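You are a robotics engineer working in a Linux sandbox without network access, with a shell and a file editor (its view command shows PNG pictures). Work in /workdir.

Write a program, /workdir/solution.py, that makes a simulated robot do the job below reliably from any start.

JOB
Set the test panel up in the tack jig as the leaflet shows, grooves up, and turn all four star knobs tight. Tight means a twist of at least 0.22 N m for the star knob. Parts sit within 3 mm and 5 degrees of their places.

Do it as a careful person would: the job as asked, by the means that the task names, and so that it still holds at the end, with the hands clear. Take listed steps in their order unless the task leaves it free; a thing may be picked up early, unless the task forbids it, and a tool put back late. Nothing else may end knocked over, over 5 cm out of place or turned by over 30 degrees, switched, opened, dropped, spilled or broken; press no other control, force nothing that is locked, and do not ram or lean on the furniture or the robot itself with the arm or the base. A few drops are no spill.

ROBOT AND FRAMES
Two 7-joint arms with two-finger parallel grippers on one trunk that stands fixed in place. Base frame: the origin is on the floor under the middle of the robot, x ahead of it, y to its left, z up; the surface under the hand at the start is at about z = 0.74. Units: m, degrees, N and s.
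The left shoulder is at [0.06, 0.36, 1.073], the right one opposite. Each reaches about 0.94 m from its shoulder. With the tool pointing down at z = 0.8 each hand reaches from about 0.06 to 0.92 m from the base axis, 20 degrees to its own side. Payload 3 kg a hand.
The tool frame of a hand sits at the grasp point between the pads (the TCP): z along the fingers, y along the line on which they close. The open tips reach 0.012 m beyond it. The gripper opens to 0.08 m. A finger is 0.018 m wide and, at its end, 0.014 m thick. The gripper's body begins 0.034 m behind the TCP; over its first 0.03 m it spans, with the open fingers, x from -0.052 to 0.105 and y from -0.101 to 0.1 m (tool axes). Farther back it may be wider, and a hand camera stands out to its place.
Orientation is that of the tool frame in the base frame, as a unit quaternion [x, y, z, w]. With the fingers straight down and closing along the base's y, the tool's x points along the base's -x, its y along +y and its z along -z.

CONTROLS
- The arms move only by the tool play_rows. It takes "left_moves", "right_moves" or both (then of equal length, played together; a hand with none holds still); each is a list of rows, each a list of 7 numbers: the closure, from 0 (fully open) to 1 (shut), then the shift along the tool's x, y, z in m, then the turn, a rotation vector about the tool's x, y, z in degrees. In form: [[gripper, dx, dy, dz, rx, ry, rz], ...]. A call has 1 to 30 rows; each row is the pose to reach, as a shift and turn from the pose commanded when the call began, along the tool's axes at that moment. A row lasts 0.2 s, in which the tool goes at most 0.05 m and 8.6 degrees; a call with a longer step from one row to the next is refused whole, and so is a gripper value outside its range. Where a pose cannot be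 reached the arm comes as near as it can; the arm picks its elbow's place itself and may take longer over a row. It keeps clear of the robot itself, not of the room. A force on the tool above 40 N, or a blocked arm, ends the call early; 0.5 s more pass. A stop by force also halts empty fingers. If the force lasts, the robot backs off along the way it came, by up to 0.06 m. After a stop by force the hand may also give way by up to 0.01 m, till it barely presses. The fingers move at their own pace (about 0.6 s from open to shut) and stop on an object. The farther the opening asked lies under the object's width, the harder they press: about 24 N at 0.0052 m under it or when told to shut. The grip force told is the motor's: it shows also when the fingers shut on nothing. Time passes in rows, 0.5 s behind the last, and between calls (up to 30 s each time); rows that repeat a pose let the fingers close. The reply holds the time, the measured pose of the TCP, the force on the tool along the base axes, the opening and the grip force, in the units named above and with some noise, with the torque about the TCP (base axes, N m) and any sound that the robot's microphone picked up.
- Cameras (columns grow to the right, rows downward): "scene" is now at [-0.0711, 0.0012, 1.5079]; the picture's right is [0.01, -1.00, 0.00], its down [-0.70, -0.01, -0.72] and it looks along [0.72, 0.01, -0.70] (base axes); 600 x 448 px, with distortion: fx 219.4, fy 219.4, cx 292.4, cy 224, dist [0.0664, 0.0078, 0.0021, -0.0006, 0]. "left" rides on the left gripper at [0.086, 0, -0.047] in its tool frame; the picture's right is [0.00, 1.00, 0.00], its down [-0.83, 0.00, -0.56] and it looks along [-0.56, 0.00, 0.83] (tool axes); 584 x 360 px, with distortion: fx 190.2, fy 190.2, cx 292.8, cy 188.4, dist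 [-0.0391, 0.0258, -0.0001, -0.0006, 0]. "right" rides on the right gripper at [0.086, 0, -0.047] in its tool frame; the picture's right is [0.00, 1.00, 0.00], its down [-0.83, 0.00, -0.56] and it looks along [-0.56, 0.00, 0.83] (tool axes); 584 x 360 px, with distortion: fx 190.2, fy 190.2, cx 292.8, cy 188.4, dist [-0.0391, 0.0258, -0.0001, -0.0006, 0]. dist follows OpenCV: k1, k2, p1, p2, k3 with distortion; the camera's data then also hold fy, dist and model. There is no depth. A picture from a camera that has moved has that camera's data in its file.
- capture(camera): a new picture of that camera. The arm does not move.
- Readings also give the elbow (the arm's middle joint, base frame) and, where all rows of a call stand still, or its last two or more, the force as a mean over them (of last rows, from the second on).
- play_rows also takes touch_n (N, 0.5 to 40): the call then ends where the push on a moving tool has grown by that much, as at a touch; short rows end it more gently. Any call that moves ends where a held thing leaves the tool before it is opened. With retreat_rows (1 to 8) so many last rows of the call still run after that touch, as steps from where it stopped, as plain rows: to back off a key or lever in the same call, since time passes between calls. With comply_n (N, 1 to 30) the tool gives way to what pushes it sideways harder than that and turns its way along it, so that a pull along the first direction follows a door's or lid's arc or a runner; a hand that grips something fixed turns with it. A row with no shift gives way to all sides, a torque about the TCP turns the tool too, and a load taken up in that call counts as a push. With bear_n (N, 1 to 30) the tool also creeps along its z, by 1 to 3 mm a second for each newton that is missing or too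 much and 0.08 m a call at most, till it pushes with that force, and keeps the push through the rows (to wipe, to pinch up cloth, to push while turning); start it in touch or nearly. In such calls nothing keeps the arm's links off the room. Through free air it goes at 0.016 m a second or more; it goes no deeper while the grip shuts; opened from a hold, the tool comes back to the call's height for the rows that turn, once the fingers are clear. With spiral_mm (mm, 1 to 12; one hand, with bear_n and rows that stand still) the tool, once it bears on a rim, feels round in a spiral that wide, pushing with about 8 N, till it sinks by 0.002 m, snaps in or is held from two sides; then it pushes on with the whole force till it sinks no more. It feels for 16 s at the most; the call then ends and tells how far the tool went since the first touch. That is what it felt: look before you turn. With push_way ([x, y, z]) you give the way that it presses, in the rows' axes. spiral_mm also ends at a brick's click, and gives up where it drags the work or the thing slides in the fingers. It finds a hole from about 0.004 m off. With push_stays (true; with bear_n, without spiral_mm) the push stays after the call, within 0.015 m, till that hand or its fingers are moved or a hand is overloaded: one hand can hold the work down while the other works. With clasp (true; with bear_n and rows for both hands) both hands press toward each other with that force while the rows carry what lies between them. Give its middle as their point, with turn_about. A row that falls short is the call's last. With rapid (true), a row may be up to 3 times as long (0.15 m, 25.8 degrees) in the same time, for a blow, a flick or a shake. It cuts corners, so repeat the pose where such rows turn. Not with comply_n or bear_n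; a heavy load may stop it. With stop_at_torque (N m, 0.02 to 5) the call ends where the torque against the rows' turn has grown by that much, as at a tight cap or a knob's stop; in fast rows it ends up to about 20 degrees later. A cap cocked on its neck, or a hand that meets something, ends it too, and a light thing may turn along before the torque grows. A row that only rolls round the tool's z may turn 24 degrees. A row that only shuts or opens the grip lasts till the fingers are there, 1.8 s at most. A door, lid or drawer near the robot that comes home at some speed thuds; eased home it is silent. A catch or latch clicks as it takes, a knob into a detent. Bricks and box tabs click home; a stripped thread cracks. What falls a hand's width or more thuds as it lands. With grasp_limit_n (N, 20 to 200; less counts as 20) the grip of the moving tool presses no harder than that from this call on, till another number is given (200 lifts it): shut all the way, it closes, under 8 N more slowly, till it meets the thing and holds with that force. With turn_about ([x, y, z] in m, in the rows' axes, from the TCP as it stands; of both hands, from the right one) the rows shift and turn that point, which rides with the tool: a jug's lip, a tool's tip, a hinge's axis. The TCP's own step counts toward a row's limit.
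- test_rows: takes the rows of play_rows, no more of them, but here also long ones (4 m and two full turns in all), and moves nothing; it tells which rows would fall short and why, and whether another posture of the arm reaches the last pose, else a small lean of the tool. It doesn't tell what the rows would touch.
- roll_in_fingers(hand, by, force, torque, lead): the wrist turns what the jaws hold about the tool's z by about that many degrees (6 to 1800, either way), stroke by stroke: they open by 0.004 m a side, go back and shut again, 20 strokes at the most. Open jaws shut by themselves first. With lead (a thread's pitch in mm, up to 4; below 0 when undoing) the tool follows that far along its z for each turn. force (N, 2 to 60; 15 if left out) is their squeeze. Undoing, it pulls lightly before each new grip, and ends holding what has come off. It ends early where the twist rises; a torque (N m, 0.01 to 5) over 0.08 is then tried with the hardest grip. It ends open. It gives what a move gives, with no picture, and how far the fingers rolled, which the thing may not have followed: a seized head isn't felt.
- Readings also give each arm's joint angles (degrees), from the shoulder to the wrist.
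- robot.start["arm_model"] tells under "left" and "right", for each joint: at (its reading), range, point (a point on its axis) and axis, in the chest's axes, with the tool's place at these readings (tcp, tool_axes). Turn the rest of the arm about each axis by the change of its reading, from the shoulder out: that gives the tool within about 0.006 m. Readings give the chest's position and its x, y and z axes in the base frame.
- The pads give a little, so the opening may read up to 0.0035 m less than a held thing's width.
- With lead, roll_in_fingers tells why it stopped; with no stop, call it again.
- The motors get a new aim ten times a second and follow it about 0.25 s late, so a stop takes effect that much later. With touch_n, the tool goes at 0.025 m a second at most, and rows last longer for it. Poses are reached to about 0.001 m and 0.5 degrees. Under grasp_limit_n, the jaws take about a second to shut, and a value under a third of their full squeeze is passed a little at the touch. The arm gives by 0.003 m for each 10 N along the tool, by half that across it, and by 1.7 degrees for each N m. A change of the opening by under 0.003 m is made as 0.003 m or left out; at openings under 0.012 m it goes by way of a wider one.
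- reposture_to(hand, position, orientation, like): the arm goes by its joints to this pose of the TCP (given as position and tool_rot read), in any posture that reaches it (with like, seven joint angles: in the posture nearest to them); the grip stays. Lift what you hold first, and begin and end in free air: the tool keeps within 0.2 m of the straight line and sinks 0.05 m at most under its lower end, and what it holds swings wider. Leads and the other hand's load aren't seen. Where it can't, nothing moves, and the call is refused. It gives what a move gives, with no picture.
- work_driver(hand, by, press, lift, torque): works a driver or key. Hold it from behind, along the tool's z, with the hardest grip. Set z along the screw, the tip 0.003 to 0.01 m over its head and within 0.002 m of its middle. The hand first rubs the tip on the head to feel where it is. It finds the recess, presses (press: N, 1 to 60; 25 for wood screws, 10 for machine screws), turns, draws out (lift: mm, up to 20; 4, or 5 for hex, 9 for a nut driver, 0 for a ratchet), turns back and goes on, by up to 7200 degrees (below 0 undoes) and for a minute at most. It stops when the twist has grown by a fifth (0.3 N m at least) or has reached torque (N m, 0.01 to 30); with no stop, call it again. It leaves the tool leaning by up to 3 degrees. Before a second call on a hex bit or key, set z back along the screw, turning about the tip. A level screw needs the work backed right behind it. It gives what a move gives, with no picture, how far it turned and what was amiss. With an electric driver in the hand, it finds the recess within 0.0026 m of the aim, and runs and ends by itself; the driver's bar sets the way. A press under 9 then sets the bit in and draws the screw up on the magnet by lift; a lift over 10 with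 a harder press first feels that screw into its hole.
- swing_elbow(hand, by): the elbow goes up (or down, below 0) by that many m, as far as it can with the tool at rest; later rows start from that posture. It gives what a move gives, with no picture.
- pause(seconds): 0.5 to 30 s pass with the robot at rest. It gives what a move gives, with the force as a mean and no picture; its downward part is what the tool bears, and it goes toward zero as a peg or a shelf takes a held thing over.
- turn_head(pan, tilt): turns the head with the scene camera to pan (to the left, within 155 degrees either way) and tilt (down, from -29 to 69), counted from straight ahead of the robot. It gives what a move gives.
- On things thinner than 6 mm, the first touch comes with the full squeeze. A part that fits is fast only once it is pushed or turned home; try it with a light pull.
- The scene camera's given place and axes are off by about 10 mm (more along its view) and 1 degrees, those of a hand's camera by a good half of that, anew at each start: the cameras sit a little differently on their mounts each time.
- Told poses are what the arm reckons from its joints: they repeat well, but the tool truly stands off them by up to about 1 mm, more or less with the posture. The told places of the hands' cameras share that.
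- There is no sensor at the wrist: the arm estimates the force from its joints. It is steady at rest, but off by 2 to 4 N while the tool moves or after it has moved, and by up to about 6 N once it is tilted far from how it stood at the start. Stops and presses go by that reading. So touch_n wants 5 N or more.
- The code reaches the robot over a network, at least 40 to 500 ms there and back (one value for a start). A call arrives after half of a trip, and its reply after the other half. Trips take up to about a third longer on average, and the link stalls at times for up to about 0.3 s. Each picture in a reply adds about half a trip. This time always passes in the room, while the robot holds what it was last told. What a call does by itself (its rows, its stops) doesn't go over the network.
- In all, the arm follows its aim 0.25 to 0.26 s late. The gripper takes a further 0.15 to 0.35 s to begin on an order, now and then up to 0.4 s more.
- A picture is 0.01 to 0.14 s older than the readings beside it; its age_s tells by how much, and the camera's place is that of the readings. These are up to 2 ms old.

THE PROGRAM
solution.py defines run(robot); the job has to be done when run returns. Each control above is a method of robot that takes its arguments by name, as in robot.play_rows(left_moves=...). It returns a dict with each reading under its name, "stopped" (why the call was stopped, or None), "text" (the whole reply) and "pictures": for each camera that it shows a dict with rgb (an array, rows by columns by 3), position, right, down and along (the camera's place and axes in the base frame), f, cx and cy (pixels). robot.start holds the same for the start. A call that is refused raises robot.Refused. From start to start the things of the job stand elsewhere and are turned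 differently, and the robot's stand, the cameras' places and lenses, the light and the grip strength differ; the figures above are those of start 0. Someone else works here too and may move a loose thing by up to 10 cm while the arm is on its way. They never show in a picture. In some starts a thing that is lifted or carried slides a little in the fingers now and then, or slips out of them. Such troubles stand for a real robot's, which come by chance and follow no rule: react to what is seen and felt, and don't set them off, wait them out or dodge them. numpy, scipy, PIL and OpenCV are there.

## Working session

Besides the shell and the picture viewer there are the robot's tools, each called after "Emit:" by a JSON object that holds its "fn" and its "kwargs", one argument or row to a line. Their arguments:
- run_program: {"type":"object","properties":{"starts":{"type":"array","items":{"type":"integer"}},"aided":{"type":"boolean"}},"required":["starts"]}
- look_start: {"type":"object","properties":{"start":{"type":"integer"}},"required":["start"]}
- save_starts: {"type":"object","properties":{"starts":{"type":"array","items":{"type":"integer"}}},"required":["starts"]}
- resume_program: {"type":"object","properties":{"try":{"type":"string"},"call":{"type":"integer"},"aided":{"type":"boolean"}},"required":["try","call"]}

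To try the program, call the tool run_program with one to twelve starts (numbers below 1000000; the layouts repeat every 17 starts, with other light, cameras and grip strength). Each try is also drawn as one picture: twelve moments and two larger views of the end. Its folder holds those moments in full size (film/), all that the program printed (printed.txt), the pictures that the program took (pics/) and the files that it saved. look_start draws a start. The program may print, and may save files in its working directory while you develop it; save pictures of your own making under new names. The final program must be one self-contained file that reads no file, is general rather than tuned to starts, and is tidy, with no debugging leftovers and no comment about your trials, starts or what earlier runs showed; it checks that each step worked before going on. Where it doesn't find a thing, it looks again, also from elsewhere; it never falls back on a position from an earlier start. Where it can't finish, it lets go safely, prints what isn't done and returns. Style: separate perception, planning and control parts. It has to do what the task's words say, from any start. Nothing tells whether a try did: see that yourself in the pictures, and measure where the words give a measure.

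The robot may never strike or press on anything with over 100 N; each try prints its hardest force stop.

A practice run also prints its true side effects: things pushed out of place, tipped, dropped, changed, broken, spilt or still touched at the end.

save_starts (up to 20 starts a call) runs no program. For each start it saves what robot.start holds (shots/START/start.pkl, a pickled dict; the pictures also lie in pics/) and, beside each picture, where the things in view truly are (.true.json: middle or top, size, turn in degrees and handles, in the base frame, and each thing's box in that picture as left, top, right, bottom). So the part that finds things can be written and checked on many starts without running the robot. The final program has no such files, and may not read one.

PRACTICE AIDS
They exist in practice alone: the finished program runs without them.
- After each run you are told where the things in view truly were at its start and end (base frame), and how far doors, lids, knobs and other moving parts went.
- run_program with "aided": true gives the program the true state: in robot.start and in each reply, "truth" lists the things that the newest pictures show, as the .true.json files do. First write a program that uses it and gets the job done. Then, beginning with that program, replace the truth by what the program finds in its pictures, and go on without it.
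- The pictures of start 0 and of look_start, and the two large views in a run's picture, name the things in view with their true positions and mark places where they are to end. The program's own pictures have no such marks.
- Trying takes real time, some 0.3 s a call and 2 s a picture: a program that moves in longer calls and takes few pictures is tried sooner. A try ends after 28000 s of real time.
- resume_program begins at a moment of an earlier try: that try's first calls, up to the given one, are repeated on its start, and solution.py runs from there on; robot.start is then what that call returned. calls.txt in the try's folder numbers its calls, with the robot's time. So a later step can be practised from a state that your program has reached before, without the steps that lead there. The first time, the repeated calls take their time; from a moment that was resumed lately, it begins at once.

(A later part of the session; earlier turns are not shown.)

Emit:
{"fn": "run_program", "kwargs": {
  "starts": [108,109,110,111,112,113,114,115,116,117,118,119],
  "aided": true
}}

```text
start 108: the program ran to its end; ended at 2036 s after 646 calls; force stops 0; side effects: none; picture: runs/041_start108/film.png
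truly, at the start (base frame, m): stop pin middle [0.73, -0.201, 0.77], turned -89.0 degrees; stop pin middle [0.731, -0.253, 0.77], turned -89.0 degrees; stop pin middle [0.732, -0.305, 0.77], turned -89.0 degrees; stop pin middle [0.732, -0.357, 0.77], turned -89.0 degrees; backing bar middle [0.578, 0.357, 0.747], turned -99.0 degrees; sill plank middle [0.894, 0.337, 0.759], turned -87.0 degrees; clamp bar middle [0.813, -0.282, 0.746], turned -86.0 degrees; backing bar middle [0.643, 0.375, 0.747], turned -95.0 degrees; sill plank middle [0.7, 0.336, 0.759], turned 89.0 degrees; clamp bar middle [0.917, -0.218, 0.746], turned -76.0 degrees; middle plank middle [0.801, 0.37, 0.751], turned -105.0 degrees; run-off tab middle [0.575, -0.058, 0.758], turned -93.0 degrees; run-off tab middle [0.736, -0.144, 0.758], turned -86.0 degrees; run-off tab middle [0.591, -0.203, 0.758], turned -97.0 degrees; run-off tab middle [0.578, -0.382, 0.758], turned -103.0 degrees; star knob middle [0.593, -0.114, 0.753], turned -5.0 degrees
truly, at the end (base frame, m): stop pin middle [0.839, 0.1, 0.768], turned -108.0 degrees; stop pin middle [0.84, 0.0, 0.768], turned 29.0 degrees; stop pin middle [0.67, 0.0, 0.768], turned 32.0 degrees; stop pin middle [0.67, 0.1, 0.768], turned 43.0 degrees; sill plank middle [0.803, 0.051, 0.794], turned -90.0 degrees; clamp bar middle [0.816, 0.05, 0.819], turned -90.0 degrees; sill plank middle [0.707, 0.05, 0.794], turned 90.0 degrees; clamp bar middle [0.693, 0.051, 0.819], turned -90.0 degrees; middle plank middle [0.755, 0.051, 0.786], turned -90.0 degrees; run-off tab middle [0.733, 0.146, 0.778], turned -90.0 degrees; run-off tab middle [0.733, -0.046, 0.778], turned -90.0 degrees; run-off tab middle [0.777, 0.146, 0.779], turned -90.0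 degrees; run-off tab middle [0.777, -0.046, 0.778], turned 90.0 degrees; star knob middle [0.816, 0.15, 0.838], turned -26.0 degrees; star knob middle [0.694, -0.05, 0.838], turned 0.0 degrees; star knob middle [0.694, 0.15, 0.838], turned -71.0 degrees
The panel is set up and all four knobs are tight.

start 109: the program ran to its end; ended at 2658 s after 757 calls; force stops 0; side effects: none; picture: runs/041_start109/film.png
truly, at the start (base frame, m): stop pin middle [0.743, -0.161, 0.77], turned -85.0 degrees; stop pin middle [0.748, -0.213, 0.77], turned -85.0 degrees; stop pin middle [0.753, -0.265, 0.77], turned -85.0 degrees; stop pin middle [0.758, -0.317, 0.77], turned -85.0 degrees; backing bar middle [0.586, 0.31, 0.747], turned -96.0 degrees; sill plank middle [0.921, 0.27, 0.759], turned -86.0 degrees; clamp bar middle [0.829, -0.267, 0.746], turned -91.0 degrees; backing bar middle [0.642, 0.316, 0.747], turned -95.0 degrees; sill plank middle [0.711, 0.339, 0.759], turned 86.0 degrees; clamp bar middle [0.89, -0.145, 0.746], turned -95.0 degrees; middle plank middle [0.806, 0.362, 0.751], turned -99.0 degrees; run-off tab middle [0.576, -0.145, 0.758], turned -114.0 degrees; run-off tab middle [0.624, -0.218, 0.758], turned -95.0 degrees; run-off tab middle [0.577, -0.278, 0.758], turned -55.0 degrees; run-off tab middle [0.583, -0.375, 0.758], turned -87.0 degrees; star knob middle [0.594, -0.047, 0.753], turned -28.0 degrees
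truly, at the end (base frame, m): stop pin middle [0.839, 0.1, 0.768], turned -56.0 degrees; stop pin middle [0.839, 0.0, 0.768], turned 30.0 degrees; stop pin middle [0.671, 0.1, 0.768], turned 38.0 degrees; stop pin middle [0.671, 0.0, 0.768], turned 42.0 degrees; sill plank middle [0.802, 0.049, 0.794], turned -90.0 degrees; clamp bar middle [0.817, 0.051, 0.819], turned 90.0 degrees; sill plank middle [0.707, 0.049, 0.794], turned 90.0 degrees; clamp bar middle [0.693, 0.051, 0.819], turned 90.0 degrees; middle plank middle [0.755, 0.05, 0.786], turned -90.0 degrees; run-off tab middle [0.777, 0.146, 0.778], turned 90.0 degrees; run-off tab middle [0.733, 0.146, 0.778], turned 90.0 degrees; run-off tab middle [0.777, -0.046, 0.778], turned 90.0 degrees; run-off tab middle [0.733, -0.046, 0.778], turned -90.0 degrees; star knob middle [0.816, 0.15, 0.838], turned -134.0 degrees; star knob middle [0.694, -0.05, 0.838], turned -120.0 degrees; star knob middle [0.816, -0.05, 0.838], turned -59.0 degrees
Setback: the sill plank slipped out of the fingers
Setback: the star knob came off its stud
Setback: the star knob slipped out of the fingers
Setback: the star knob has slid down in the fingers
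The panel is set up and all four knobs are tight.

start 110: the program ran to its end; ended at 1622 s after 512 calls; force stops 0; side effects: none; picture: runs/041_start110/film.png
truly, at the start (base frame, m): stop pin middle [0.76, -0.2, 0.77], turned -94.0 degrees; stop pin middle [0.756, -0.252, 0.77], turned -94.0 degrees; stop pin middle [0.753, -0.304, 0.77], turned -94.0 degrees; stop pin middle [0.75, -0.356, 0.77], turned -94.0 degrees; backing bar middle [0.56, 0.3, 0.747], turned -92.0 degrees; sill plank middle [0.925, 0.267, 0.759], turned -90.0 degrees; clamp bar middle [0.817, -0.24, 0.746], turned -90.0 degrees; backing bar middle [0.617, 0.292, 0.747], turned -86.0 degrees; sill plank middle [0.687, 0.365, 0.759], turned 84.0 degrees; clamp bar middle [0.915, -0.234, 0.746], turned -81.0 degrees; middle plank middle [0.815, 0.376, 0.751], turned -99.0 degrees; run-off tab middle [0.59, -0.038, 0.758], turned -92.0 degrees; run-off tab middle [0.585, -0.24, 0.758], turned -58.0 degrees; run-off tab middle [0.61, -0.294, 0.758], turned -91.0 degrees; run-off tab middle [0.616, -0.41, 0.758], turned -80.0 degrees; star knob middle [0.64, -0.153, 0.753], turned 15.0 degrees
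truly, at the end (base frame, m): stop pin middle [0.839, 0.1, 0.768], turned -112.0 degrees; stop pin middle [0.671, 0.0, 0.768], turned 107.0 degrees; stop pin middle [0.671, 0.1, 0.768], turned 35.0 degrees; stop pin middle [0.839, 0.0, 0.768], turned 36.0 degrees; sill plank middle [0.803, 0.05, 0.794], turned -90.0 degrees; clamp bar middle [0.816, 0.05, 0.819], turned -90.0 degrees; sill plank middle [0.708, 0.049, 0.794], turned 90.0 degrees; clamp bar middle [0.694, 0.05, 0.819], turned -90.0 degrees; middle plank middle [0.756, 0.049, 0.786], turned -90.0 degrees; run-off tab middle [0.777, 0.145, 0.778], turned 90.0 degrees; run-off tab middle [0.733, 0.145, 0.778], turned 90.0 degrees; run-off tab middle [0.733, -0.046, 0.778], turned -90.0 degrees; run-off tab middle [0.777, -0.046, 0.778], turned 90.0 degrees; star knob middle [0.953, 0.151, 0.754], turned -113.0 degrees; star knob middle [0.817, 0.15, 0.839], turned -121.0 degrees; star knob middle [0.694, 0.15, 0.839], turned -23.0 degrees
Setback: the stop pin slipped out of the fingers
Setback: the clamp bar didn't come along
Setback: the star knob came off its stud
Giving up: the near right star knob couldn't be fitted
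Not done: the near right star knob isn't fitted; the far left star knob isn't tight; the near left star knob isn't tight; the far right star knob isn't tight; the near right star knob isn't tight

start 111: the program ran to its end; ended at 2181 s after 613 calls; force stops 0; side effects: none; picture: runs/041_start111/film.png
truly, at the start (base frame, m): stop pin middle [0.739, -0.194, 0.77], turned -81.0 degrees; stop pin middle [0.747, -0.245, 0.77], turned -81.0 degrees; stop pin middle [0.754, -0.297, 0.77], turned -81.0 degrees; stop pin middle [0.762, -0.348, 0.77], turned -81.0 degrees; backing bar middle [0.557, 0.351, 0.747], turned -89.0 degrees; sill plank middle [0.898, 0.295, 0.759], turned -104.0 degrees; clamp bar middle [0.835, -0.262, 0.746], turned -90.0 degrees; backing bar middle [0.612, 0.297, 0.747], turned -91.0 degrees; sill plank middle [0.702, 0.368, 0.759], turned 97.0 degrees; clamp bar middle [0.912, -0.148, 0.746], turned -100.0 degrees; middle plank middle [0.794, 0.308, 0.751], turned -89.0 degrees; run-off tab middle [0.617, -0.15, 0.758], turned -93.0 degrees; run-off tab middle [0.567, -0.173, 0.758], turned -72.0 degrees; run-off tab middle [0.574, -0.286, 0.758], turned -62.0 degrees; run-off tab middle [0.607, -0.4, 0.758], turned -68.0 degrees; star knob middle [0.678, -0.166, 0.753], turned 6.0 degrees
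truly, at the end (base frame, m): stop pin middle [0.839, 0.1, 0.768], turned -100.0 degrees; stop pin middle [0.671, 0.0, 0.768], turned 43.0 degrees; stop pin middle [0.671, 0.1, 0.768], turned 45.0 degrees; stop pin middle [0.839, 0.0, 0.768], turned 50.0 degrees; sill plank middle [0.802, 0.05, 0.794], turned -90.0 degrees; clamp bar middle [0.816, 0.05, 0.819], turned -90.0 degrees; sill plank middle [0.708, 0.049, 0.794], turned 90.0 degrees; clamp bar middle [0.693, 0.049, 0.819], turned -90.0 degrees; middle plank middle [0.755, 0.049, 0.786], turned -90.0 degrees; run-off tab middle [0.733, 0.145, 0.778], turned 90.0 degrees; run-off tab middle [0.777, 0.146, 0.778], turned -90.0 degrees; run-off tab middle [0.733, -0.046, 0.778], turned -90.0 degrees; run-off tab middle [0.777, -0.046, 0.778], turned 90.0 degrees; star knob middle [0.816, 0.15, 0.838], turned -83.0 degrees; star knob middle [0.694, 0.15, 0.838], turned -79.0 degrees; star knob middle [0.694, -0.05, 0.838], turned 0.0 degrees
The panel is set up and all four knobs are tight.

start 112: the program ran to its end; ended at 2446 s after 798 calls; force stops 0; side effects: none; picture: runs/041_start112/film.png
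truly, at the start (base frame, m): stop pin middle [0.771, -0.146, 0.77], turned -94.0 degrees; stop pin middle [0.767, -0.197, 0.77], turned -94.0 degrees; stop pin middle [0.763, -0.249, 0.77], turned -94.0 degrees; stop pin middle [0.759, -0.301, 0.77], turned -94.0 degrees; backing bar middle [0.58, 0.323, 0.747], turned -100.0 degrees; sill plank middle [0.898, 0.308, 0.759], turned -84.0 degrees; clamp bar middle [0.821, -0.275, 0.746], turned -90.0 degrees; backing bar middle [0.646, 0.388, 0.747], turned -93.0 degrees; sill plank middle [0.712, 0.319, 0.759], turned 86.0 degrees; clamp bar middle [0.91, -0.193, 0.746], turned -86.0 degrees; middle plank middle [0.801, 0.306, 0.751], turned -80.0 degrees; run-off tab middle [0.583, -0.062, 0.758], turned -121.0 degrees; run-off tab middle [0.621, -0.225, 0.758], turned -78.0 degrees; run-off tab middle [0.595, -0.28, 0.758], turned -93.0 degrees; run-off tab middle [0.616, -0.365, 0.758], turned -55.0 degrees; star knob middle [0.657, -0.155, 0.753], turned -29.0 degrees
truly, at the end (base frame, m): stop pin middle [0.839, 0.1, 0.768], turned -146.0 degrees; stop pin middle [0.67, 0.0, 0.768], turned 31.0 degrees; stop pin middle [0.67, 0.1, 0.768], turned 29.0 degrees; stop pin middle [0.839, 0.0, 0.768], turned 34.0 degrees; sill plank middle [0.801, 0.051, 0.794], turned -90.0 degrees; clamp bar middle [0.816, 0.051, 0.819], turned -90.0 degrees; sill plank middle [0.707, 0.049, 0.794], turned 90.0 degrees; clamp bar middle [0.693, 0.049, 0.819], turned -90.0 degrees; middle plank middle [0.754, 0.049, 0.786], turned -90.0 degrees; run-off tab middle [0.777, 0.146, 0.778], turned 90.0 degrees; run-off tab middle [0.733, 0.146, 0.778], turned 90.0 degrees; run-off tab middle [0.733, -0.046, 0.778], turned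 -90.0 degrees; run-off tab middle [0.777, -0.046, 0.778], turned 90.0 degrees; star knob middle [0.816, 0.15, 0.838], turned -73.0 degrees; star knob middle [0.694, 0.15, 0.838], turned -22.0 degrees; star knob middle [0.816, -0.05, 0.838], turned 0.0 degrees
Setback: the backing bar isn't between the pads as it should be
Setback: the stop pin slipped out of the fingers
Setback: the clamp bar slipped out of the fingers
Setback: the star knob slipped out of the fingers
Setback: the star knob slipped out of the fingers
The panel is set up and all four knobs are tight.

start 113: the program ran to its end; ended at 2122 s after 657 calls; force stops 0; side effects: none; picture: runs/041_start113/film.png
truly, at the start (base frame, m): stop pin middle [0.775, -0.152, 0.77], turned -104.0 degrees; stop pin middle [0.763, -0.202, 0.77], turned -104.0 degrees; stop pin middle [0.75, -0.253, 0.77], turned -104.0 degrees; stop pin middle [0.738, -0.303, 0.77], turned -104.0 degrees; backing bar middle [0.56, 0.29, 0.747], turned -92.0 degrees; sill plank middle [0.902, 0.379, 0.759], turned -109.0 degrees; clamp bar middle [0.839, -0.238, 0.746], turned -92.0 degrees; backing bar middle [0.608, 0.382, 0.747], turned -96.0 degrees; sill plank middle [0.69, 0.371, 0.759], turned 89.0 degrees; clamp bar middle [0.91, -0.214, 0.746], turned -93.0 degrees; middle plank middle [0.779, 0.324, 0.751], turned -82.0 degrees; run-off tab middle [0.573, -0.167, 0.758], turned -73.0 degrees; run-off tab middle [0.587, -0.221, 0.758], turned -81.0 degrees; run-off tab middle [0.588, -0.31, 0.758], turned -75.0 degrees; run-off tab middle [0.637, -0.414, 0.758], turned -104.0 degrees; star knob middle [0.637, -0.16, 0.753], turned -16.0 degrees
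truly, at the end (base frame, m): stop pin middle [0.839, 0.1, 0.768], turned -124.0 degrees; stop pin middle [0.671, 0.0, 0.768], turned 9.0 degrees; stop pin middle [0.839, 0.0, 0.768], turned 11.0 degrees; stop pin middle [0.671, 0.1, 0.768], turned 26.0 degrees; sill plank middle [0.802, 0.05, 0.794], turned -90.0 degrees; clamp bar middle [0.817, 0.051, 0.819], turned 90.0 degrees; sill plank middle [0.707, 0.049, 0.794], turned 90.0 degrees; clamp bar middle [0.693, 0.05, 0.819], turned 90.0 degrees; middle plank middle [0.755, 0.049, 0.786], turned -90.0 degrees; run-off tab middle [0.777, 0.145, 0.778], turned -90.0 degrees; run-off tab middle [0.733, 0.145, 0.778], turned 90.0 degrees; run-off tab middle [0.777, -0.046, 0.778], turned 90.0 degrees; run-off tab middle [0.733, -0.046, 0.779], turned -90.0 degrees; star knob middle [0.694, 0.15, 0.838], turned -89.0 degrees; star knob middle [0.816, 0.15, 0.838], turned -8.0 degrees; star knob middle [0.694, -0.05, 0.838], turned 0.0 degrees
The panel is set up and all four knobs are tight.

start 114: the program ran to its end; ended at 2122 s after 667 calls; force stops 0; side effects: none; picture: runs/041_start114/film.png
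truly, at the start (base frame, m): stop pin middle [0.78, -0.159, 0.77], turned -91.0 degrees; stop pin middle [0.778, -0.211, 0.77], turned -91.0 degrees; stop pin middle [0.777, -0.263, 0.77], turned -91.0 degrees; stop pin middle [0.776, -0.315, 0.77], turned -91.0 degrees; backing bar middle [0.574, 0.252, 0.747], turned -94.0 degrees; sill plank middle [0.897, 0.347, 0.759], turned -91.0 degrees; clamp bar middle [0.843, -0.241, 0.746], turned -90.0 degrees; backing bar middle [0.64, 0.348, 0.747], turned -91.0 degrees; sill plank middle [0.714, 0.289, 0.759], turned 95.0 degrees; clamp bar middle [0.91, -0.205, 0.746], turned -83.0 degrees; middle plank middle [0.81, 0.316, 0.751], turned -82.0 degrees; run-off tab middle [0.578, -0.062, 0.758], turned -72.0 degrees; run-off tab middle [0.583, -0.165, 0.758], turned -112.0 degrees; run-off tab middle [0.598, -0.248, 0.758], turned -88.0 degrees; run-off tab middle [0.623, -0.355, 0.758], turned -79.0 degrees; star knob middle [0.681, -0.135, 0.753], turned 21.0 degrees
truly, at the end (base frame, m): stop pin middle [0.84, 0.1, 0.768], turned -127.0 degrees; stop pin middle [0.671, 0.0, 0.768], turned 36.0 degrees; stop pin middle [0.671, 0.1, 0.768], turned 33.0 degrees; stop pin middle [0.839, 0.0, 0.768], turned 14.0 degrees; sill plank middle [0.802, 0.049, 0.794], turned -90.0 degrees; clamp bar middle [0.816, 0.049, 0.819], turned -90.0 degrees; sill plank middle [0.708, 0.049, 0.794], turned 90.0 degrees; clamp bar middle [0.694, 0.049, 0.819], turned -90.0 degrees; middle plank middle [0.755, 0.049, 0.786], turned -90.0 degrees; run-off tab middle [0.777, 0.145, 0.778], turned -90.0 degrees; run-off tab middle [0.733, 0.145, 0.778], turned -90.0 degrees; run-off tab middle [0.733, -0.046, 0.778], turned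 -90.0 degrees; run-off tab middle [0.777, -0.046, 0.778], turned 90.0 degrees; star knob middle [0.816, 0.15, 0.838], turned -27.0 degrees; star knob middle [0.694, 0.15, 0.838], turned -75.0 degrees; star knob middle [0.816, -0.05, 0.838], turned -60.0 degrees
The panel is set up and all four knobs are tight.

start 115: the program ran to its end; ended at 2009 s after 656 calls; force stops 0; side effects: none; picture: runs/041_start115/film.png
truly, at the start (base frame, m): stop pin middle [0.762, -0.15, 0.77], turned -84.0 degrees; stop pin middle [0.768, -0.202, 0.77], turned -84.0 degrees; stop pin middle [0.774, -0.254, 0.77], turned -84.0 degrees; stop pin middle [0.779, -0.305, 0.77], turned -84.0 degrees; backing bar middle [0.576, 0.34, 0.747], turned -80.0 degrees; sill plank middle [0.91, 0.35, 0.759], turned -76.0 degrees; clamp bar middle [0.839, -0.258, 0.746], turned -90.0 degrees; backing bar middle [0.632, 0.362, 0.747], turned -83.0 degrees; sill plank middle [0.714, 0.371, 0.759], turned 92.0 degrees; clamp bar middle [0.91, -0.289, 0.746], turned -98.0 degrees; middle plank middle [0.802, 0.318, 0.751], turned -87.0 degrees; run-off tab middle [0.594, -0.106, 0.758], turned -115.0 degrees; run-off tab middle [0.589, -0.21, 0.758], turned -66.0 degrees; run-off tab middle [0.563, -0.307, 0.758], turned -81.0 degrees; run-off tab middle [0.62, -0.413, 0.758], turned -63.0 degrees; star knob middle [0.607, -0.037, 0.753], turned 2.0 degrees
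truly, at the end (base frame, m): stop pin middle [0.839, 0.1, 0.768], turned -120.0 degrees; stop pin middle [0.671, 0.0, 0.768], turned 41.0 degrees; stop pin middle [0.671, 0.1, 0.768], turned 42.0 degrees; stop pin middle [0.839, 0.0, 0.768], turned 25.0 degrees; sill plank middle [0.802, 0.049, 0.794], turned -90.0 degrees; clamp bar middle [0.817, 0.051, 0.819], turned 90.0 degrees; sill plank middle [0.708, 0.05, 0.794], turned 90.0 degrees; clamp bar middle [0.694, 0.05, 0.819], turned -90.0 degrees; middle plank middle [0.755, 0.05, 0.786], turned -90.0 degrees; run-off tab middle [0.777, 0.145, 0.778], turned 90.0 degrees; run-off tab middle [0.733, 0.146, 0.778], turned 90.0 degrees; run-off tab middle [0.733, -0.046, 0.778], turned -90.0 degrees; run-off tab middle [0.777, -0.046, 0.778], turned 90.0 degrees; star knob middle [0.816, 0.15, 0.838], turned -137.0 degrees; star knob middle [0.694, 0.15, 0.838], turned -76.0 degrees; star knob middle [0.694, -0.05, 0.838], turned 0.0 degrees
Setback: the fingers didn't get down beside the run-off tab
The panel is set up and all four knobs are tight.

start 116: the program ran to its end; ended at 1965 s after 628 calls; force stops 0; side effects: none; picture: runs/041_start116/film.png
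truly, at the start (base frame, m): stop pin middle [0.777, -0.182, 0.77], turned -94.0 degrees; stop pin middle [0.774, -0.233, 0.77], turned -94.0 degrees; stop pin middle [0.771, -0.285, 0.77], turned -94.0 degrees; stop pin middle [0.767, -0.337, 0.77], turned -94.0 degrees; backing bar middle [0.562, 0.25, 0.747], turned -91.0 degrees; sill plank middle [0.877, 0.336, 0.759], turned -103.0 degrees; clamp bar middle [0.838, -0.254, 0.746], turned -87.0 degrees; backing bar middle [0.638, 0.323, 0.747], turned -98.0 degrees; sill plank middle [0.702, 0.322, 0.759], turned 90.0 degrees; clamp bar middle [0.928, -0.217, 0.746], turned -81.0 degrees; middle plank middle [0.779, 0.346, 0.751], turned -92.0 degrees; run-off tab middle [0.614, -0.168, 0.758], turned -98.0 degrees; run-off tab middle [0.594, -0.241, 0.758], turned -93.0 degrees; run-off tab middle [0.615, -0.301, 0.758], turned -92.0 degrees; run-off tab middle [0.575, -0.373, 0.758], turned -89.0 degrees; star knob middle [0.592, -0.036, 0.753], turned -6.0 degrees
truly, at the end (base frame, m): stop pin middle [0.84, 0.1, 0.768], turned -123.0 degrees; stop pin middle [0.67, 0.0, 0.768], turned 35.0 degrees; stop pin middle [0.839, 0.0, 0.768], turned 12.0 degrees; stop pin middle [0.671, 0.1, 0.768], turned 36.0 degrees; sill plank middle [0.802, 0.05, 0.794], turned -90.0 degrees; clamp bar middle [0.817, 0.049, 0.819], turned 90.0 degrees; sill plank middle [0.707, 0.049, 0.794], turned 90.0 degrees; clamp bar middle [0.694, 0.049, 0.819], turned -90.0 degrees; middle plank middle [0.754, 0.049, 0.786], turned 90.0 degrees; run-off tab middle [0.777, 0.146, 0.778], turned -90.0 degrees; run-off tab middle [0.733, 0.145, 0.778], turned 90.0 degrees; run-off tab middle [0.733, -0.046, 0.779], turned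 -90.0 degrees; run-off tab middle [0.777, -0.046, 0.778], turned 90.0 degrees; star knob middle [0.816, 0.15, 0.838], turned -16.0 degrees; star knob middle [0.816, -0.05, 0.838], turned -60.0 degrees; star knob middle [0.693, -0.05, 0.838], turned 0.0 degrees
Setback: the grip missed the run-off tab
The panel is set up and all four knobs are tight.

start 117: the program ran to its end; ended at 2395 s after 785 calls; force stops 0; side effects: none; picture: runs/041_start117/film.png
truly, at the start (base frame, m): stop pin middle [0.761, -0.138, 0.77], turned -97.0 degrees; stop pin middle [0.755, -0.19, 0.77], turned -97.0 degrees; stop pin middle [0.749, -0.241, 0.77], turned -97.0 degrees; stop pin middle [0.743, -0.293, 0.77], turned -97.0 degrees; backing bar middle [0.576, 0.225, 0.747], turned -88.0 degrees; sill plank middle [0.914, 0.375, 0.759], turned -111.0 degrees; clamp bar middle [0.833, -0.249, 0.746], turned -90.0 degrees; backing bar middle [0.636, 0.304, 0.747], turned -96.0 degrees; sill plank middle [0.697, 0.334, 0.759], turned 90.0 degrees; clamp bar middle [0.9, -0.287, 0.746], turned -79.0 degrees; middle plank middle [0.792, 0.352, 0.751], turned -77.0 degrees; run-off tab middle [0.606, -0.06, 0.758], turned -77.0 degrees; run-off tab middle [0.577, -0.184, 0.758], turned -89.0 degrees; run-off tab middle [0.607, -0.265, 0.758], turned -94.0 degrees; run-off tab middle [0.588, -0.334, 0.758], turned -113.0 degrees; star knob middle [0.584, -0.128, 0.753], turned -17.0 degrees
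truly, at the end (base frame, m): stop pin middle [0.839, 0.1, 0.768], turned -80.0 degrees; stop pin middle [0.839, 0.0, 0.768], turned 11.0 degrees; stop pin middle [0.671, 0.1, 0.768], turned 25.0 degrees; stop pin middle [0.671, 0.0, 0.768], turned 33.0 degrees; sill plank middle [0.803, 0.05, 0.794], turned -90.0 degrees; clamp bar middle [0.817, 0.05, 0.819], turned 90.0 degrees; sill plank middle [0.708, 0.05, 0.794], turned 90.0 degrees; clamp bar middle [0.693, 0.049, 0.819], turned -90.0 degrees; middle plank middle [0.756, 0.05, 0.786], turned -90.0 degrees; run-off tab middle [0.777, 0.146, 0.778], turned 89.0 degrees; run-off tab middle [0.733, 0.146, 0.778], turned 90.0 degrees; run-off tab middle [0.777, -0.046, 0.778], turned 90.0 degrees; run-off tab middle [0.733, -0.046, 0.778], turned -90.0 degrees; star knob middle [0.816, 0.15, 0.838], turned -88.0 degrees; star knob middle [0.694, 0.15, 0.838], turned -88.0 degrees; star knob middle [0.694, -0.05, 0.838], turned 0.0 degrees
Setback: the finger tips didn't meet the top of the sill plank
Setback: the sill plank slipped out of the fingers
The panel is set up and all four knobs are tight.

start 118: the program ran to its end; ended at 1845 s after 597 calls; force stops 0; side effects: none; picture: runs/041_start118/film.png
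truly, at the start (base frame, m): stop pin middle [0.746, -0.162, 0.77], turned -83.0 degrees; stop pin middle [0.752, -0.213, 0.77], turned -83.0 degrees; stop pin middle [0.759, -0.265, 0.77], turned -83.0 degrees; stop pin middle [0.765, -0.316, 0.77], turned -83.0 degrees; backing bar middle [0.586, 0.291, 0.747], turned -90.0 degrees; sill plank middle [0.907, 0.369, 0.759], turned -74.0 degrees; clamp bar middle [0.837, -0.276, 0.746], turned -87.0 degrees; backing bar middle [0.627, 0.303, 0.747], turned -92.0 degrees; sill plank middle [0.698, 0.293, 0.759], turned 84.0 degrees; clamp bar middle [0.906, -0.226, 0.746], turned -84.0 degrees; middle plank middle [0.797, 0.347, 0.751], turned -98.0 degrees; run-off tab middle [0.566, -0.101, 0.758], turned -91.0 degrees; run-off tab middle [0.605, -0.158, 0.758], turned -127.0 degrees; run-off tab middle [0.567, -0.242, 0.758], turned -95.0 degrees; run-off tab middle [0.614, -0.355, 0.758], turned -112.0 degrees; star knob middle [0.668, -0.166, 0.753], turned -5.0 degrees
truly, at the end (base frame, m): stop pin middle [0.839, 0.1, 0.768], turned -47.0 degrees; stop pin middle [0.671, 0.1, 0.768], turned 38.0 degrees; stop pin middle [0.671, 0.0, 0.768], turned 39.0 degrees; stop pin middle [0.84, 0.0, 0.768], turned 34.0 degrees; sill plank middle [0.803, 0.05, 0.794], turned -90.0 degrees; clamp bar middle [0.817, 0.05, 0.819], turned -90.0 degrees; sill plank middle [0.708, 0.05, 0.794], turned 89.0 degrees; clamp bar middle [0.693, 0.05, 0.819], turned -90.0 degrees; middle plank middle [0.756, 0.05, 0.786], turned -90.0 degrees; run-off tab middle [0.777, 0.146, 0.778], turned 90.0 degrees; run-off tab middle [0.733, -0.046, 0.778], turned 90.0 degrees; run-off tab middle [0.733, 0.146, 0.778], turned 90.0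 degrees; run-off tab middle [0.777, -0.046, 0.778], turned 90.0 degrees; star knob middle [0.816, 0.15, 0.838], turned -74.0 degrees; star knob middle [0.694, 0.15, 0.838], turned -74.0 degrees; star knob middle [0.694, -0.05, 0.838], turned 0.0 degrees
The panel is set up and all four knobs are tight.

start 119: the program ran to its end; ended at 2086 s after 683 calls; force stops 0; side effects: none; picture: runs/041_start119/film.png
truly, at the start (base frame, m): stop pin middle [0.743, -0.17, 0.77], turned -82.0 degrees; stop pin middle [0.75, -0.221, 0.77], turned -82.0 degrees; stop pin middle [0.758, -0.273, 0.77], turned -82.0 degrees; stop pin middle [0.765, -0.324, 0.77], turned -82.0 degrees; backing bar middle [0.571, 0.332, 0.747], turned -81.0 degrees; sill plank middle [0.893, 0.319, 0.759], turned -104.0 degrees; clamp bar middle [0.82, -0.27, 0.746], turned -93.0 degrees; backing bar middle [0.618, 0.307, 0.747], turned -91.0 degrees; sill plank middle [0.677, 0.298, 0.759], turned 96.0 degrees; clamp bar middle [0.927, -0.268, 0.746], turned -84.0 degrees; middle plank middle [0.797, 0.366, 0.751], turned -94.0 degrees; run-off tab middle [0.591, -0.084, 0.758], turned -72.0 degrees; run-off tab middle [0.563, -0.179, 0.758], turned -92.0 degrees; run-off tab middle [0.587, -0.27, 0.758], turned -86.0 degrees; run-off tab middle [0.621, -0.331, 0.758], turned -94.0 degrees; star knob middle [0.642, -0.153, 0.753], turned -8.0 degrees
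truly, at the end (base frame, m): stop pin middle [0.839, 0.1, 0.768], turned -40.0 degrees; stop pin middle [0.67, 0.0, 0.768], turned 41.0 degrees; stop pin middle [0.67, 0.1, 0.768], turned 41.0 degrees; stop pin middle [0.839, 0.0, 0.768], turned 34.0 degrees; sill plank middle [0.801, 0.05, 0.794], turned -90.0 degrees; clamp bar middle [0.816, 0.05, 0.819], turned 90.0 degrees; sill plank middle [0.707, 0.05, 0.794], turned 90.0 degrees; clamp bar middle [0.693, 0.05, 0.819], turned -90.0 degrees; middle plank middle [0.754, 0.049, 0.786], turned -90.0 degrees; run-off tab middle [0.777, 0.146, 0.778], turned -90.0 degrees; run-off tab middle [0.733, 0.146, 0.778], turned -90.0 degrees; run-off tab middle [0.777, -0.046, 0.778], turned 90.0 degrees; run-off tab middle [0.733, -0.046, 0.778], turned -90.0 degrees; star knob middle [0.816, 0.15, 0.838], turned -74.0 degrees; star knob middle [0.816, -0.05, 0.838], turned -60.0 degrees; star knob middle [0.694, -0.05, 0.838], turned 0.0 degrees
Setback: the run-off tab slipped out of the fingers
Setback: the sill plank isn't where it was
Setback: the stop pin slipped out of the fingers
The panel is set up and all four knobs are tight.
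```

```bash
cd /workdir/dev; grep -nE "knob|felt|lower|roll|pull|SETBACK|held|NO MOVE|search|closer" /workdir/runs/041_start110/notes.txt | awk -F'[][]' '$2>395' | cut -c1-170 | tail -70
```

```text
143:[401]  held [0.0, 0.0, 0.0] [0.0, 0.0, 0.0] true [367.6, 100.7, -10.7] yaw -22.5 tilt 53 open 0.0342
145:[404] FIT the far left star knob left 0.2 [0.0, 0.0, 25.0] lean 0 t=972
148:[414]  held [0.0, 0.0, 0.0] [0.0, 0.0, 0.0] true [136.3, 2.0, -107.2] yaw -22.8 tilt 53 open 0.0342
149:[416]   lower [0.2, 0.6, -0.1] [-0.5 -0.9  1.1]
150:[417]   roll 1060  [0.1, 0.4, -3.2]
151:[419]   roll 1800  [0.0, 0.2, -5.5]
152:[422]   pull -0.1 [-2.2 -0.3  0.2] 0.0342
153:[426]  sits the far left star knob 1 0.71 [0.2, -0.2, -0.0] [0.0, 0.0, -1.3] true [136.5, 1.0, -84.0] yaw -23.0 tilt 53
154:[426] FIT the near left star knob right 0.5 [-0.5, 0.0, 26.1] lean -8 t=1145
157:[436]  held [0.6, 0.0, 4.0] [0.0, 0.0, 0.0] true [259.2, 2.1, -102.8] yaw -22.9 tilt 53 open 0.0339
158:[438]   lower [-0.0, 1.0, 1.6] [ 0.6  2.9 -0.8]
159:[441]   felt 1.4
161:[443]  held [0.0, 0.0, 0.0] [0.0, 0.0, 0.0] true [262.8, 0.6, -99.0] yaw -22.8 tilt 53 open 0.0339
162:[445]   lower [-0.3, 0.7, 0.1] [-0.3  1.9  3.4]
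163:[446]   roll 611 it turns too hard, or the strokes slip,  [3.5, -6.3, 7.1]
164:[448]   roll 1210 it turns too hard, or the strokes slip,  [1.8, -5.6, 3.9]
165:[450]   roll 1800  [-1.2, -0.2, -2.8]
166:[453]   pull -0.1 [-1.   0.7  1.4] 0.0346
167:[464]  sits the near left star knob 4 0.64 [-0.7, 0.0, 0.0] [0.0, 0.0, 37.3] true [259.5, 1.0, -84.0] yaw -23.0 tilt 53
168:[464] FIT the far right star knob right 0.7 [-0.5, 0.0, 26.1] lean -8 t=1357
171:[473]  held [0.0, 0.0, 0.0] [0.0, 0.0, 0.0] true [136.0, 201.7, -105.6] yaw -23.1 tilt 53 open 0.0342
172:[475]   lower [0.6, 0.3, 0.4] [1.8 1.  3.5]
173:[476]   roll 980  [0.4, 0.8, -0.3]
174:[478]   roll 1800  [-1.8, -0.2, -3.7]
175:[481]   pull -0.1 [-2.   0.3  1.3] 0.0342
176:[485]  sits the far right star knob 1 0.71 [0.8, 0.3, -0.0] [0.0, 0.0, -2.0] true [136.5, 201.0, -84.0] yaw -23.0 tilt 53
177:[485] NO MOVE the near right star knob t=1527
178:[494]  search star knob [953.0, 151.1, 754.2] at [953.0, 151.1, 754.2] 53 0.3 true [0.0, -0.1, -0.2] yaw 17.1 tilt 53
186:[494]  sits the far left star knob 4 0.65 [0.3, -0.3, 0.0] [0.0, 0.0, -1.5] true [136.5, 1.0, -84.0] yaw -23.0 tilt 53
187:[494]  sits the near left star knob 4 0.67 [-0.1, 0.1, 0.0] [0.0, 0.0, 36.9] true [259.5, 1.0, -84.0] yaw -23.0 tilt 53
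188:[494]  sits the far right star knob 4 0.66 [0.3, -0.4, 0.0] [0.0, 0.0, -2.4] true [136.5, 201.0, -84.0] yaw -23.0 tilt 53
189:[494] NO MOVE the near right star knob t=1553
190:[502]  search star knob [953.0, 151.1, 754.2] at [953.0, 151.1, 754.2] 53 0.29 true [0.0, -0.1, -0.2] yaw 17.1 tilt 53
198:[502]  sits the far left star knob 4 0.67 [0.3, -0.3, 0.0] [0.0, 0.0, -1.5] true [136.5, 1.0, -84.0] yaw -23.0 tilt 53
199:[502]  sits the near left star knob 4 0.65 [-0.0, -0.1, 0.0] [0.0, 0.0, 36.9] true [259.5, 1.0, -84.0] yaw -23.0 tilt 53
200:[502]  sits the far right star knob 4 0.67 [0.3, -0.6, 0.0] [0.0, 0.0, -2.6] true [136.5, 201.0, -84.0] yaw -23.0 tilt 53
201:[502] NO MOVE the near right star knob t=1579
202:[510]  search star knob [953.0, 151.1, 754.2] at [953.0, 151.1, 754.2] 53 0.31 true [0.0, -0.1, -0.2] yaw 17.1 tilt 53
210:[510]  sits the far left star knob 4 0.67 [0.2, -0.4, 0.0] [0.0, 0.0, -1.7] true [136.5, 1.0, -84.0] yaw -23.0 tilt 53
211:[510]  sits the near left star knob 4 0.67 [-0.2, 0.1, 0.0] [0.0, 0.0, 36.9] true [259.5, 1.0, -84.0] yaw -23.0 tilt 53
212:[510]  sits the far right star knob 4 0.67 [0.4, -0.7, 0.0] [0.0, 0.0, -2.4] true [136.5, 201.0, -84.0] yaw -23.0 tilt 53
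```

```bash
cd /workdir/dev; awk -F'[][]' '$2>480' /workdir/runs/041_start109/notes.txt | cut -c1-150 | head -130
```

```text
[481]   set down 1.3
[492]   review pin rack 0.58 [0.1, -0.9, 0.0] [0.0, 0.0, 0.0]
[492]  search star knob [675.3, -130.4, 752.5] at [674.9, -130.9, 752.5] 0 0.43 true [141.1, 280.9, 86.5] yaw 27.5 tilt 0
[492]  sits the far right run-off tab 4 0.78 [-0.1, -0.3, 0.0] [0.0, 0.0, -0.1] true [0.0, 0.0, -0.5] yaw 0.0 tilt 0
[492]  sits the near right run-off tab 4 0.78 [-0.1, 0.6, 0.0] [0.0, 0.0, 0.1] true [0.0, 1.0, -0.5] yaw 0.0 tilt 0
[492]  sits the near right stop pin 4 0.46 [-0.9, -1.9, -0.0] [0.0, 0.0, -5.2] true [0.5, 0.0, -1.5] yaw 6.0 tilt 0
[492]  sits the near clamp bar 4 0.87 [0.1, 1.2, 0.0] [0.0, 0.0, 0.1] true [0.5, 1.0, -0.0] yaw 0.0 tilt 0
[500]  sits the far left run-off tab 4 0.79 [-0.8, -1.3, -0.0] [0.0, 0.0, 0.2] true [0.0, -0.0, -0.5] yaw 0.0 tilt 0
[500]  sits the near left run-off tab 4 0.8 [-0.1, -1.3, -0.0] [0.0, 0.0, 0.2] true [0.0, -0.0, -0.5] yaw 0.0 tilt 0
[500]  sits the far right run-off tab 4 0.76 [0.1, -0.7, 0.0] [0.0, 0.0, -0.1] true [0.0, 0.0, -0.5] yaw 0.0 tilt 0
[500]  sits the near right run-off tab 4 0.79 [-0.0, 0.3, 0.0] [0.0, 0.0, 0.1] true [0.0, 1.0, -0.5] yaw 0.0 tilt 0
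[500]  sits the middle plank 4 0.8 [-0.4, -0.0, 0.0] [0.0, 0.0, 0.1] true [0.0, 0.0, 0.0] yaw 0.0 tilt 0
[500]  sits the far right stop pin 4 0.61 [-0.1, -1.8, -0.0] [0.0, 0.0, 1.5] true [-0.5, 0.0, -1.5] yaw -6.0 tilt 0
[500]  sits the far clamp bar 4 0.82 [0.5, 0.5, -0.0] [0.0, 0.0, 0.1] true [0.5, 1.0, -0.0] yaw 0.0 tilt 0
[500]  sits the far left star knob 4 0.74 [0.3, 1.0, -0.0] [0.0, 0.0, -0.4] true [-0.5, -0.0, 1.0] yaw 28.0 tilt 0
[500] SETBACK the star knob has slid down in the fingers
[500] FIT the far right star knob right 0.7 [-0.5, 0.0, 26.1] lean -8 t=1709
[502]  sight 0.64 [0.9, 0.0, -0.0] [0.0, 0.0, -0.8] true [140.7, 280.1, 86.5] yaw 28.3 tilt 0
[508]   slide -1.0
[508]  held [0.0, 0.0, 0.0] [0.0, 0.0, 0.0] true [0.0, 199.5, -21.6] yaw 27.6 tilt 0 open 0.0338
[510]   lower [1.2, 0.2, -0.2] [ 3.5  0.8 -0.6]
[511]   roll 980  [0.5, 1.9, -5.0]
[513]   roll 1800  [-1.3, 0.1, -6.8]
[516]   pull 0.1 [ 0.1 -0.2 -1.3] 0.0338
[520]  sits the far right star knob 1 0.72 [0.5, -0.5, -0.0] [0.0, 0.0, -1.6] true [-0.5, 200.0, 1.0] yaw 28.0 tilt 0
[520] FIT the near right star knob right 0.0 [0.0, 0.0, 25.0] lean 0 t=1889
[522]  sight 0.66 [1.0, 0.1, -0.0] [0.0, 0.0, 0.6] true [184.1, 549.4, 86.5] yaw -29.9 tilt 0
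[528]   slide -1.0
[528]  held [0.0, 0.0, 0.0] [0.0, 0.0, 0.0] true [122.5, 200.7, -22.7] yaw 27.8 tilt 0 open 0.0338
[530]   lower [0.6, 0.9, -0.3] [-0.7  0.2 -0.1]
[531]   roll 1050  [-0.3, -1.2, -3.3]
[533]   roll 1800  [-0.1, -0.5, -4.5]
[536]   pull -0.2 [ 0.   0.4 -0.3] 0.0338
[540]  sits the near right star knob 1 0.71 [-0.1, 0.2, -0.0] [0.0, 0.0, -1.3] true [122.5, 200.0, 1.0] yaw 28.0 tilt 0
[543] tighten the far left star knob left 0.67 true [-1.8, 0.9, 1.8] yaw 29.9 tilt 0
[561]    twist 0.01 0.0338
[563]   roll 400 the twist at the wrist rose to the torqu [0.0, 0.5, -0.9]
[568] tighten the far left star knob left 0.62 true [0.1, -0.4, 0.8] yaw -29.6 tilt 0
[585]    twist 0.72 0.0338
[590] tighten the near left star knob left 0.57 true [122.4, 0.9, 0.8] yaw 15.8 tilt 0
[608]    twist 0.02 0.0338
[610]   roll 369 the twist at the wrist rose to the torqu [-1.3, -1.2, -1.0]
[615] tighten the near left star knob left 0.67 true [122.6, 0.2, 0.8] yaw 11.2 tilt 0
[633]    twist 0.29 0.0341
[635]   roll 2 the twist at the wrist rose to the torqu [-0.8, -0.5, 0.0]
[640] tighten the near left star knob left 0.55 true [122.6, 0.2, 0.8] yaw 29.6 tilt 0
[644]    twist 0.64 0.0338
[650] tighten the far right star knob right 0.68 true [-1.3, 199.5, 0.2] yaw 17.3 tilt 0
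[668]    twist -0.11 0.0338
[670]   roll 342 the twist at the wrist rose to the torqu [-1.2, -0.6, 1.0]
[675] tighten the far right star knob right 0.66 true [-0.9, 199.5, 0.2] yaw 15.1 tilt 0
[680]    twist 0.68 0.0338
[685] tighten the near right star knob right 0.71 true [121.9, 198.7, 0.2] yaw 16.8 tilt 0
[703]    twist -0.32 0.0338
[705]   roll 323 the twist at the wrist rose to the torqu [-0.3, -1.4, -1.4]
[710] tighten the near right star knob right 0.73 true [122.5, 199.5, 0.2] yaw 15.4 tilt 0
[714]    twist 0.52 0.0338
[718]   SHORT  [7.4, -0.3, 1.7] 1
[721] tighten the near left star knob left 0.55 true [121.3, 0.4, 0.8] yaw -29.7 tilt 0
[725]    twist 0.51 0.0338
[730] tighten the far left star knob left 0.59 true [-1.1, 0.4, 0.8] yaw 29.7 tilt 0
[733]    twist 0.65 0.0338
[745]  sits the far left run-off tab 4 0.74 [-0.4, -0.4, -0.0] [0.0, 0.0, -0.0] true [0.0, -0.0, -0.5] yaw 0.0 tilt 0
[745]  sits the near left run-off tab 4 0.81 [0.2, -1.0, -0.0] [0.0, 0.0, 0.3] true [0.0, -0.0, -0.5] yaw 0.0 tilt 0
[745]  sits the far right run-off tab 4 0.7 [0.1, -0.6, 0.0] [0.0, 0.0, -0.1] true [0.0, 0.0, -0.5] yaw 0.0 tilt 0
[745]  sits the near right run-off tab 4 0.71 [0.1, 0.4, 0.0] [0.0, 0.0, 0.8] true [0.0, 0.0, -0.5] yaw 0.0 tilt 0
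[745]  sits the middle plank 4 0.73 [-0.2, 0.1, 0.0] [0.0, 0.0, -0.1] true [0.0, 0.0, 0.0] yaw 0.0 tilt 0
[745]  sits the far left stop pin 4 0.64 [-0.6, -1.9, -0.0] [0.0, 0.0, 0.1] true [-0.5, 0.0, -1.5] yaw -2.0 tilt 0
[745]  sits the near right stop pin 4 0.57 [0.2, -0.6, -0.0] [0.0, 0.0, -3.9] true [0.5, 0.0, -1.5] yaw 6.0 tilt 0
[745]  sits the far clamp bar 4 0.89 [0.2, 0.4, 0.0] [0.0, 0.0, -0.3] true [0.5, 1.0, -0.0] yaw 0.0 tilt 0
[745]  sits the near clamp bar 4 0.87 [-0.4, 0.6, 0.0] [0.0, 0.0, -0.2] true [-0.5, 1.0, -0.0] yaw 0.0 tilt 0
[745]  sits the near left star knob 4 0.69 [-0.3, 0.5, -0.0] [0.0, 0.0, -11.8] true [122.5, -0.0, 0.0] yaw 16.0 tilt 0
[745]  sits the far right star knob 4 0.62 [-0.3, -0.3, 0.0] [0.0, 0.0, 1.0] true [-0.5, 200.0, 0.0] yaw 16.0 tilt 0
[745]  sits the near right star knob 4 0.54 [-0.4, -0.1, 0.0] [0.0, 0.0, 0.4] true [122.5, 200.0, 0.0] yaw 16.0 tilt 0
[755]  sits the far left run-off tab 4 0.65 [-0.4, -0.3, -0.0] [0.0, 0.0, 0.3] true [0.0, -0.0, -0.5] yaw 0.0 tilt 0
[755]  sits the near left run-off tab 4 0.65 [0.2, -0.8, 0.0] [0.0, 0.0, 0.5] true [0.0, -0.0, -0.5] yaw 0.0 tilt 0
[755]  sits the far right run-off tab 4 0.63 [0.1, -0.4, 0.0] [0.0, 0.0, -0.1] true [0.0, 0.0, -0.5] yaw 0.0 tilt 0
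[755]  sits the near right run-off tab 4 0.63 [0.1, -0.3, 0.0] [0.0, 0.0, 0.6] true [0.0, 0.0, -0.5] yaw 0.0 tilt 0
[755]  sits the middle plank 4 0.67 [-0.2, 0.4, 0.0] [0.0, 0.0, -0.0] true [0.0, 0.0, 0.0] yaw 0.0 tilt 0
[755]  sits the near left stop pin 4 0.51 [0.8, 0.2, -0.0] [0.0, 0.0, 1.5] true [0.5, 0.0, -1.5] yaw 2.0 tilt 0
[755]  sits the far right stop pin 4 0.6 [-0.5, 0.9, -0.0] [0.0, 0.0, -0.1] true [-0.5, 0.0, -1.5] yaw -6.0 tilt 0
[755]  sits the far clamp bar 4 0.85 [0.1, 0.6, -0.0] [0.0, 0.0, -0.3] true [0.5, 1.0, -0.0] yaw 0.0 tilt 0
[755]  sits the near clamp bar 4 0.82 [-0.2, 0.4, 0.0] [0.0, 0.0, -0.1] true [-0.5, 1.0, -0.0] yaw 0.0 tilt 0
[755]  sits the far left star knob 4 0.63 [-0.1, 0.1, -0.0] [0.0, 0.0, 45.7] true [-0.5, -0.0, 0.0] yaw 16.0 tilt 0
[755]  sits the near left star knob 4 0.57 [-0.2, 0.0, 0.0] [0.0, 0.0, 44.2] true [122.5, -0.0, 0.0] yaw 16.0 tilt 0
[755]  sits the near right star knob 4 0.68 [-0.4, -0.5, 0.0] [0.0, 0.0, 0.5] true [122.5, 200.0, 0.0] yaw 16.0 tilt 0
```

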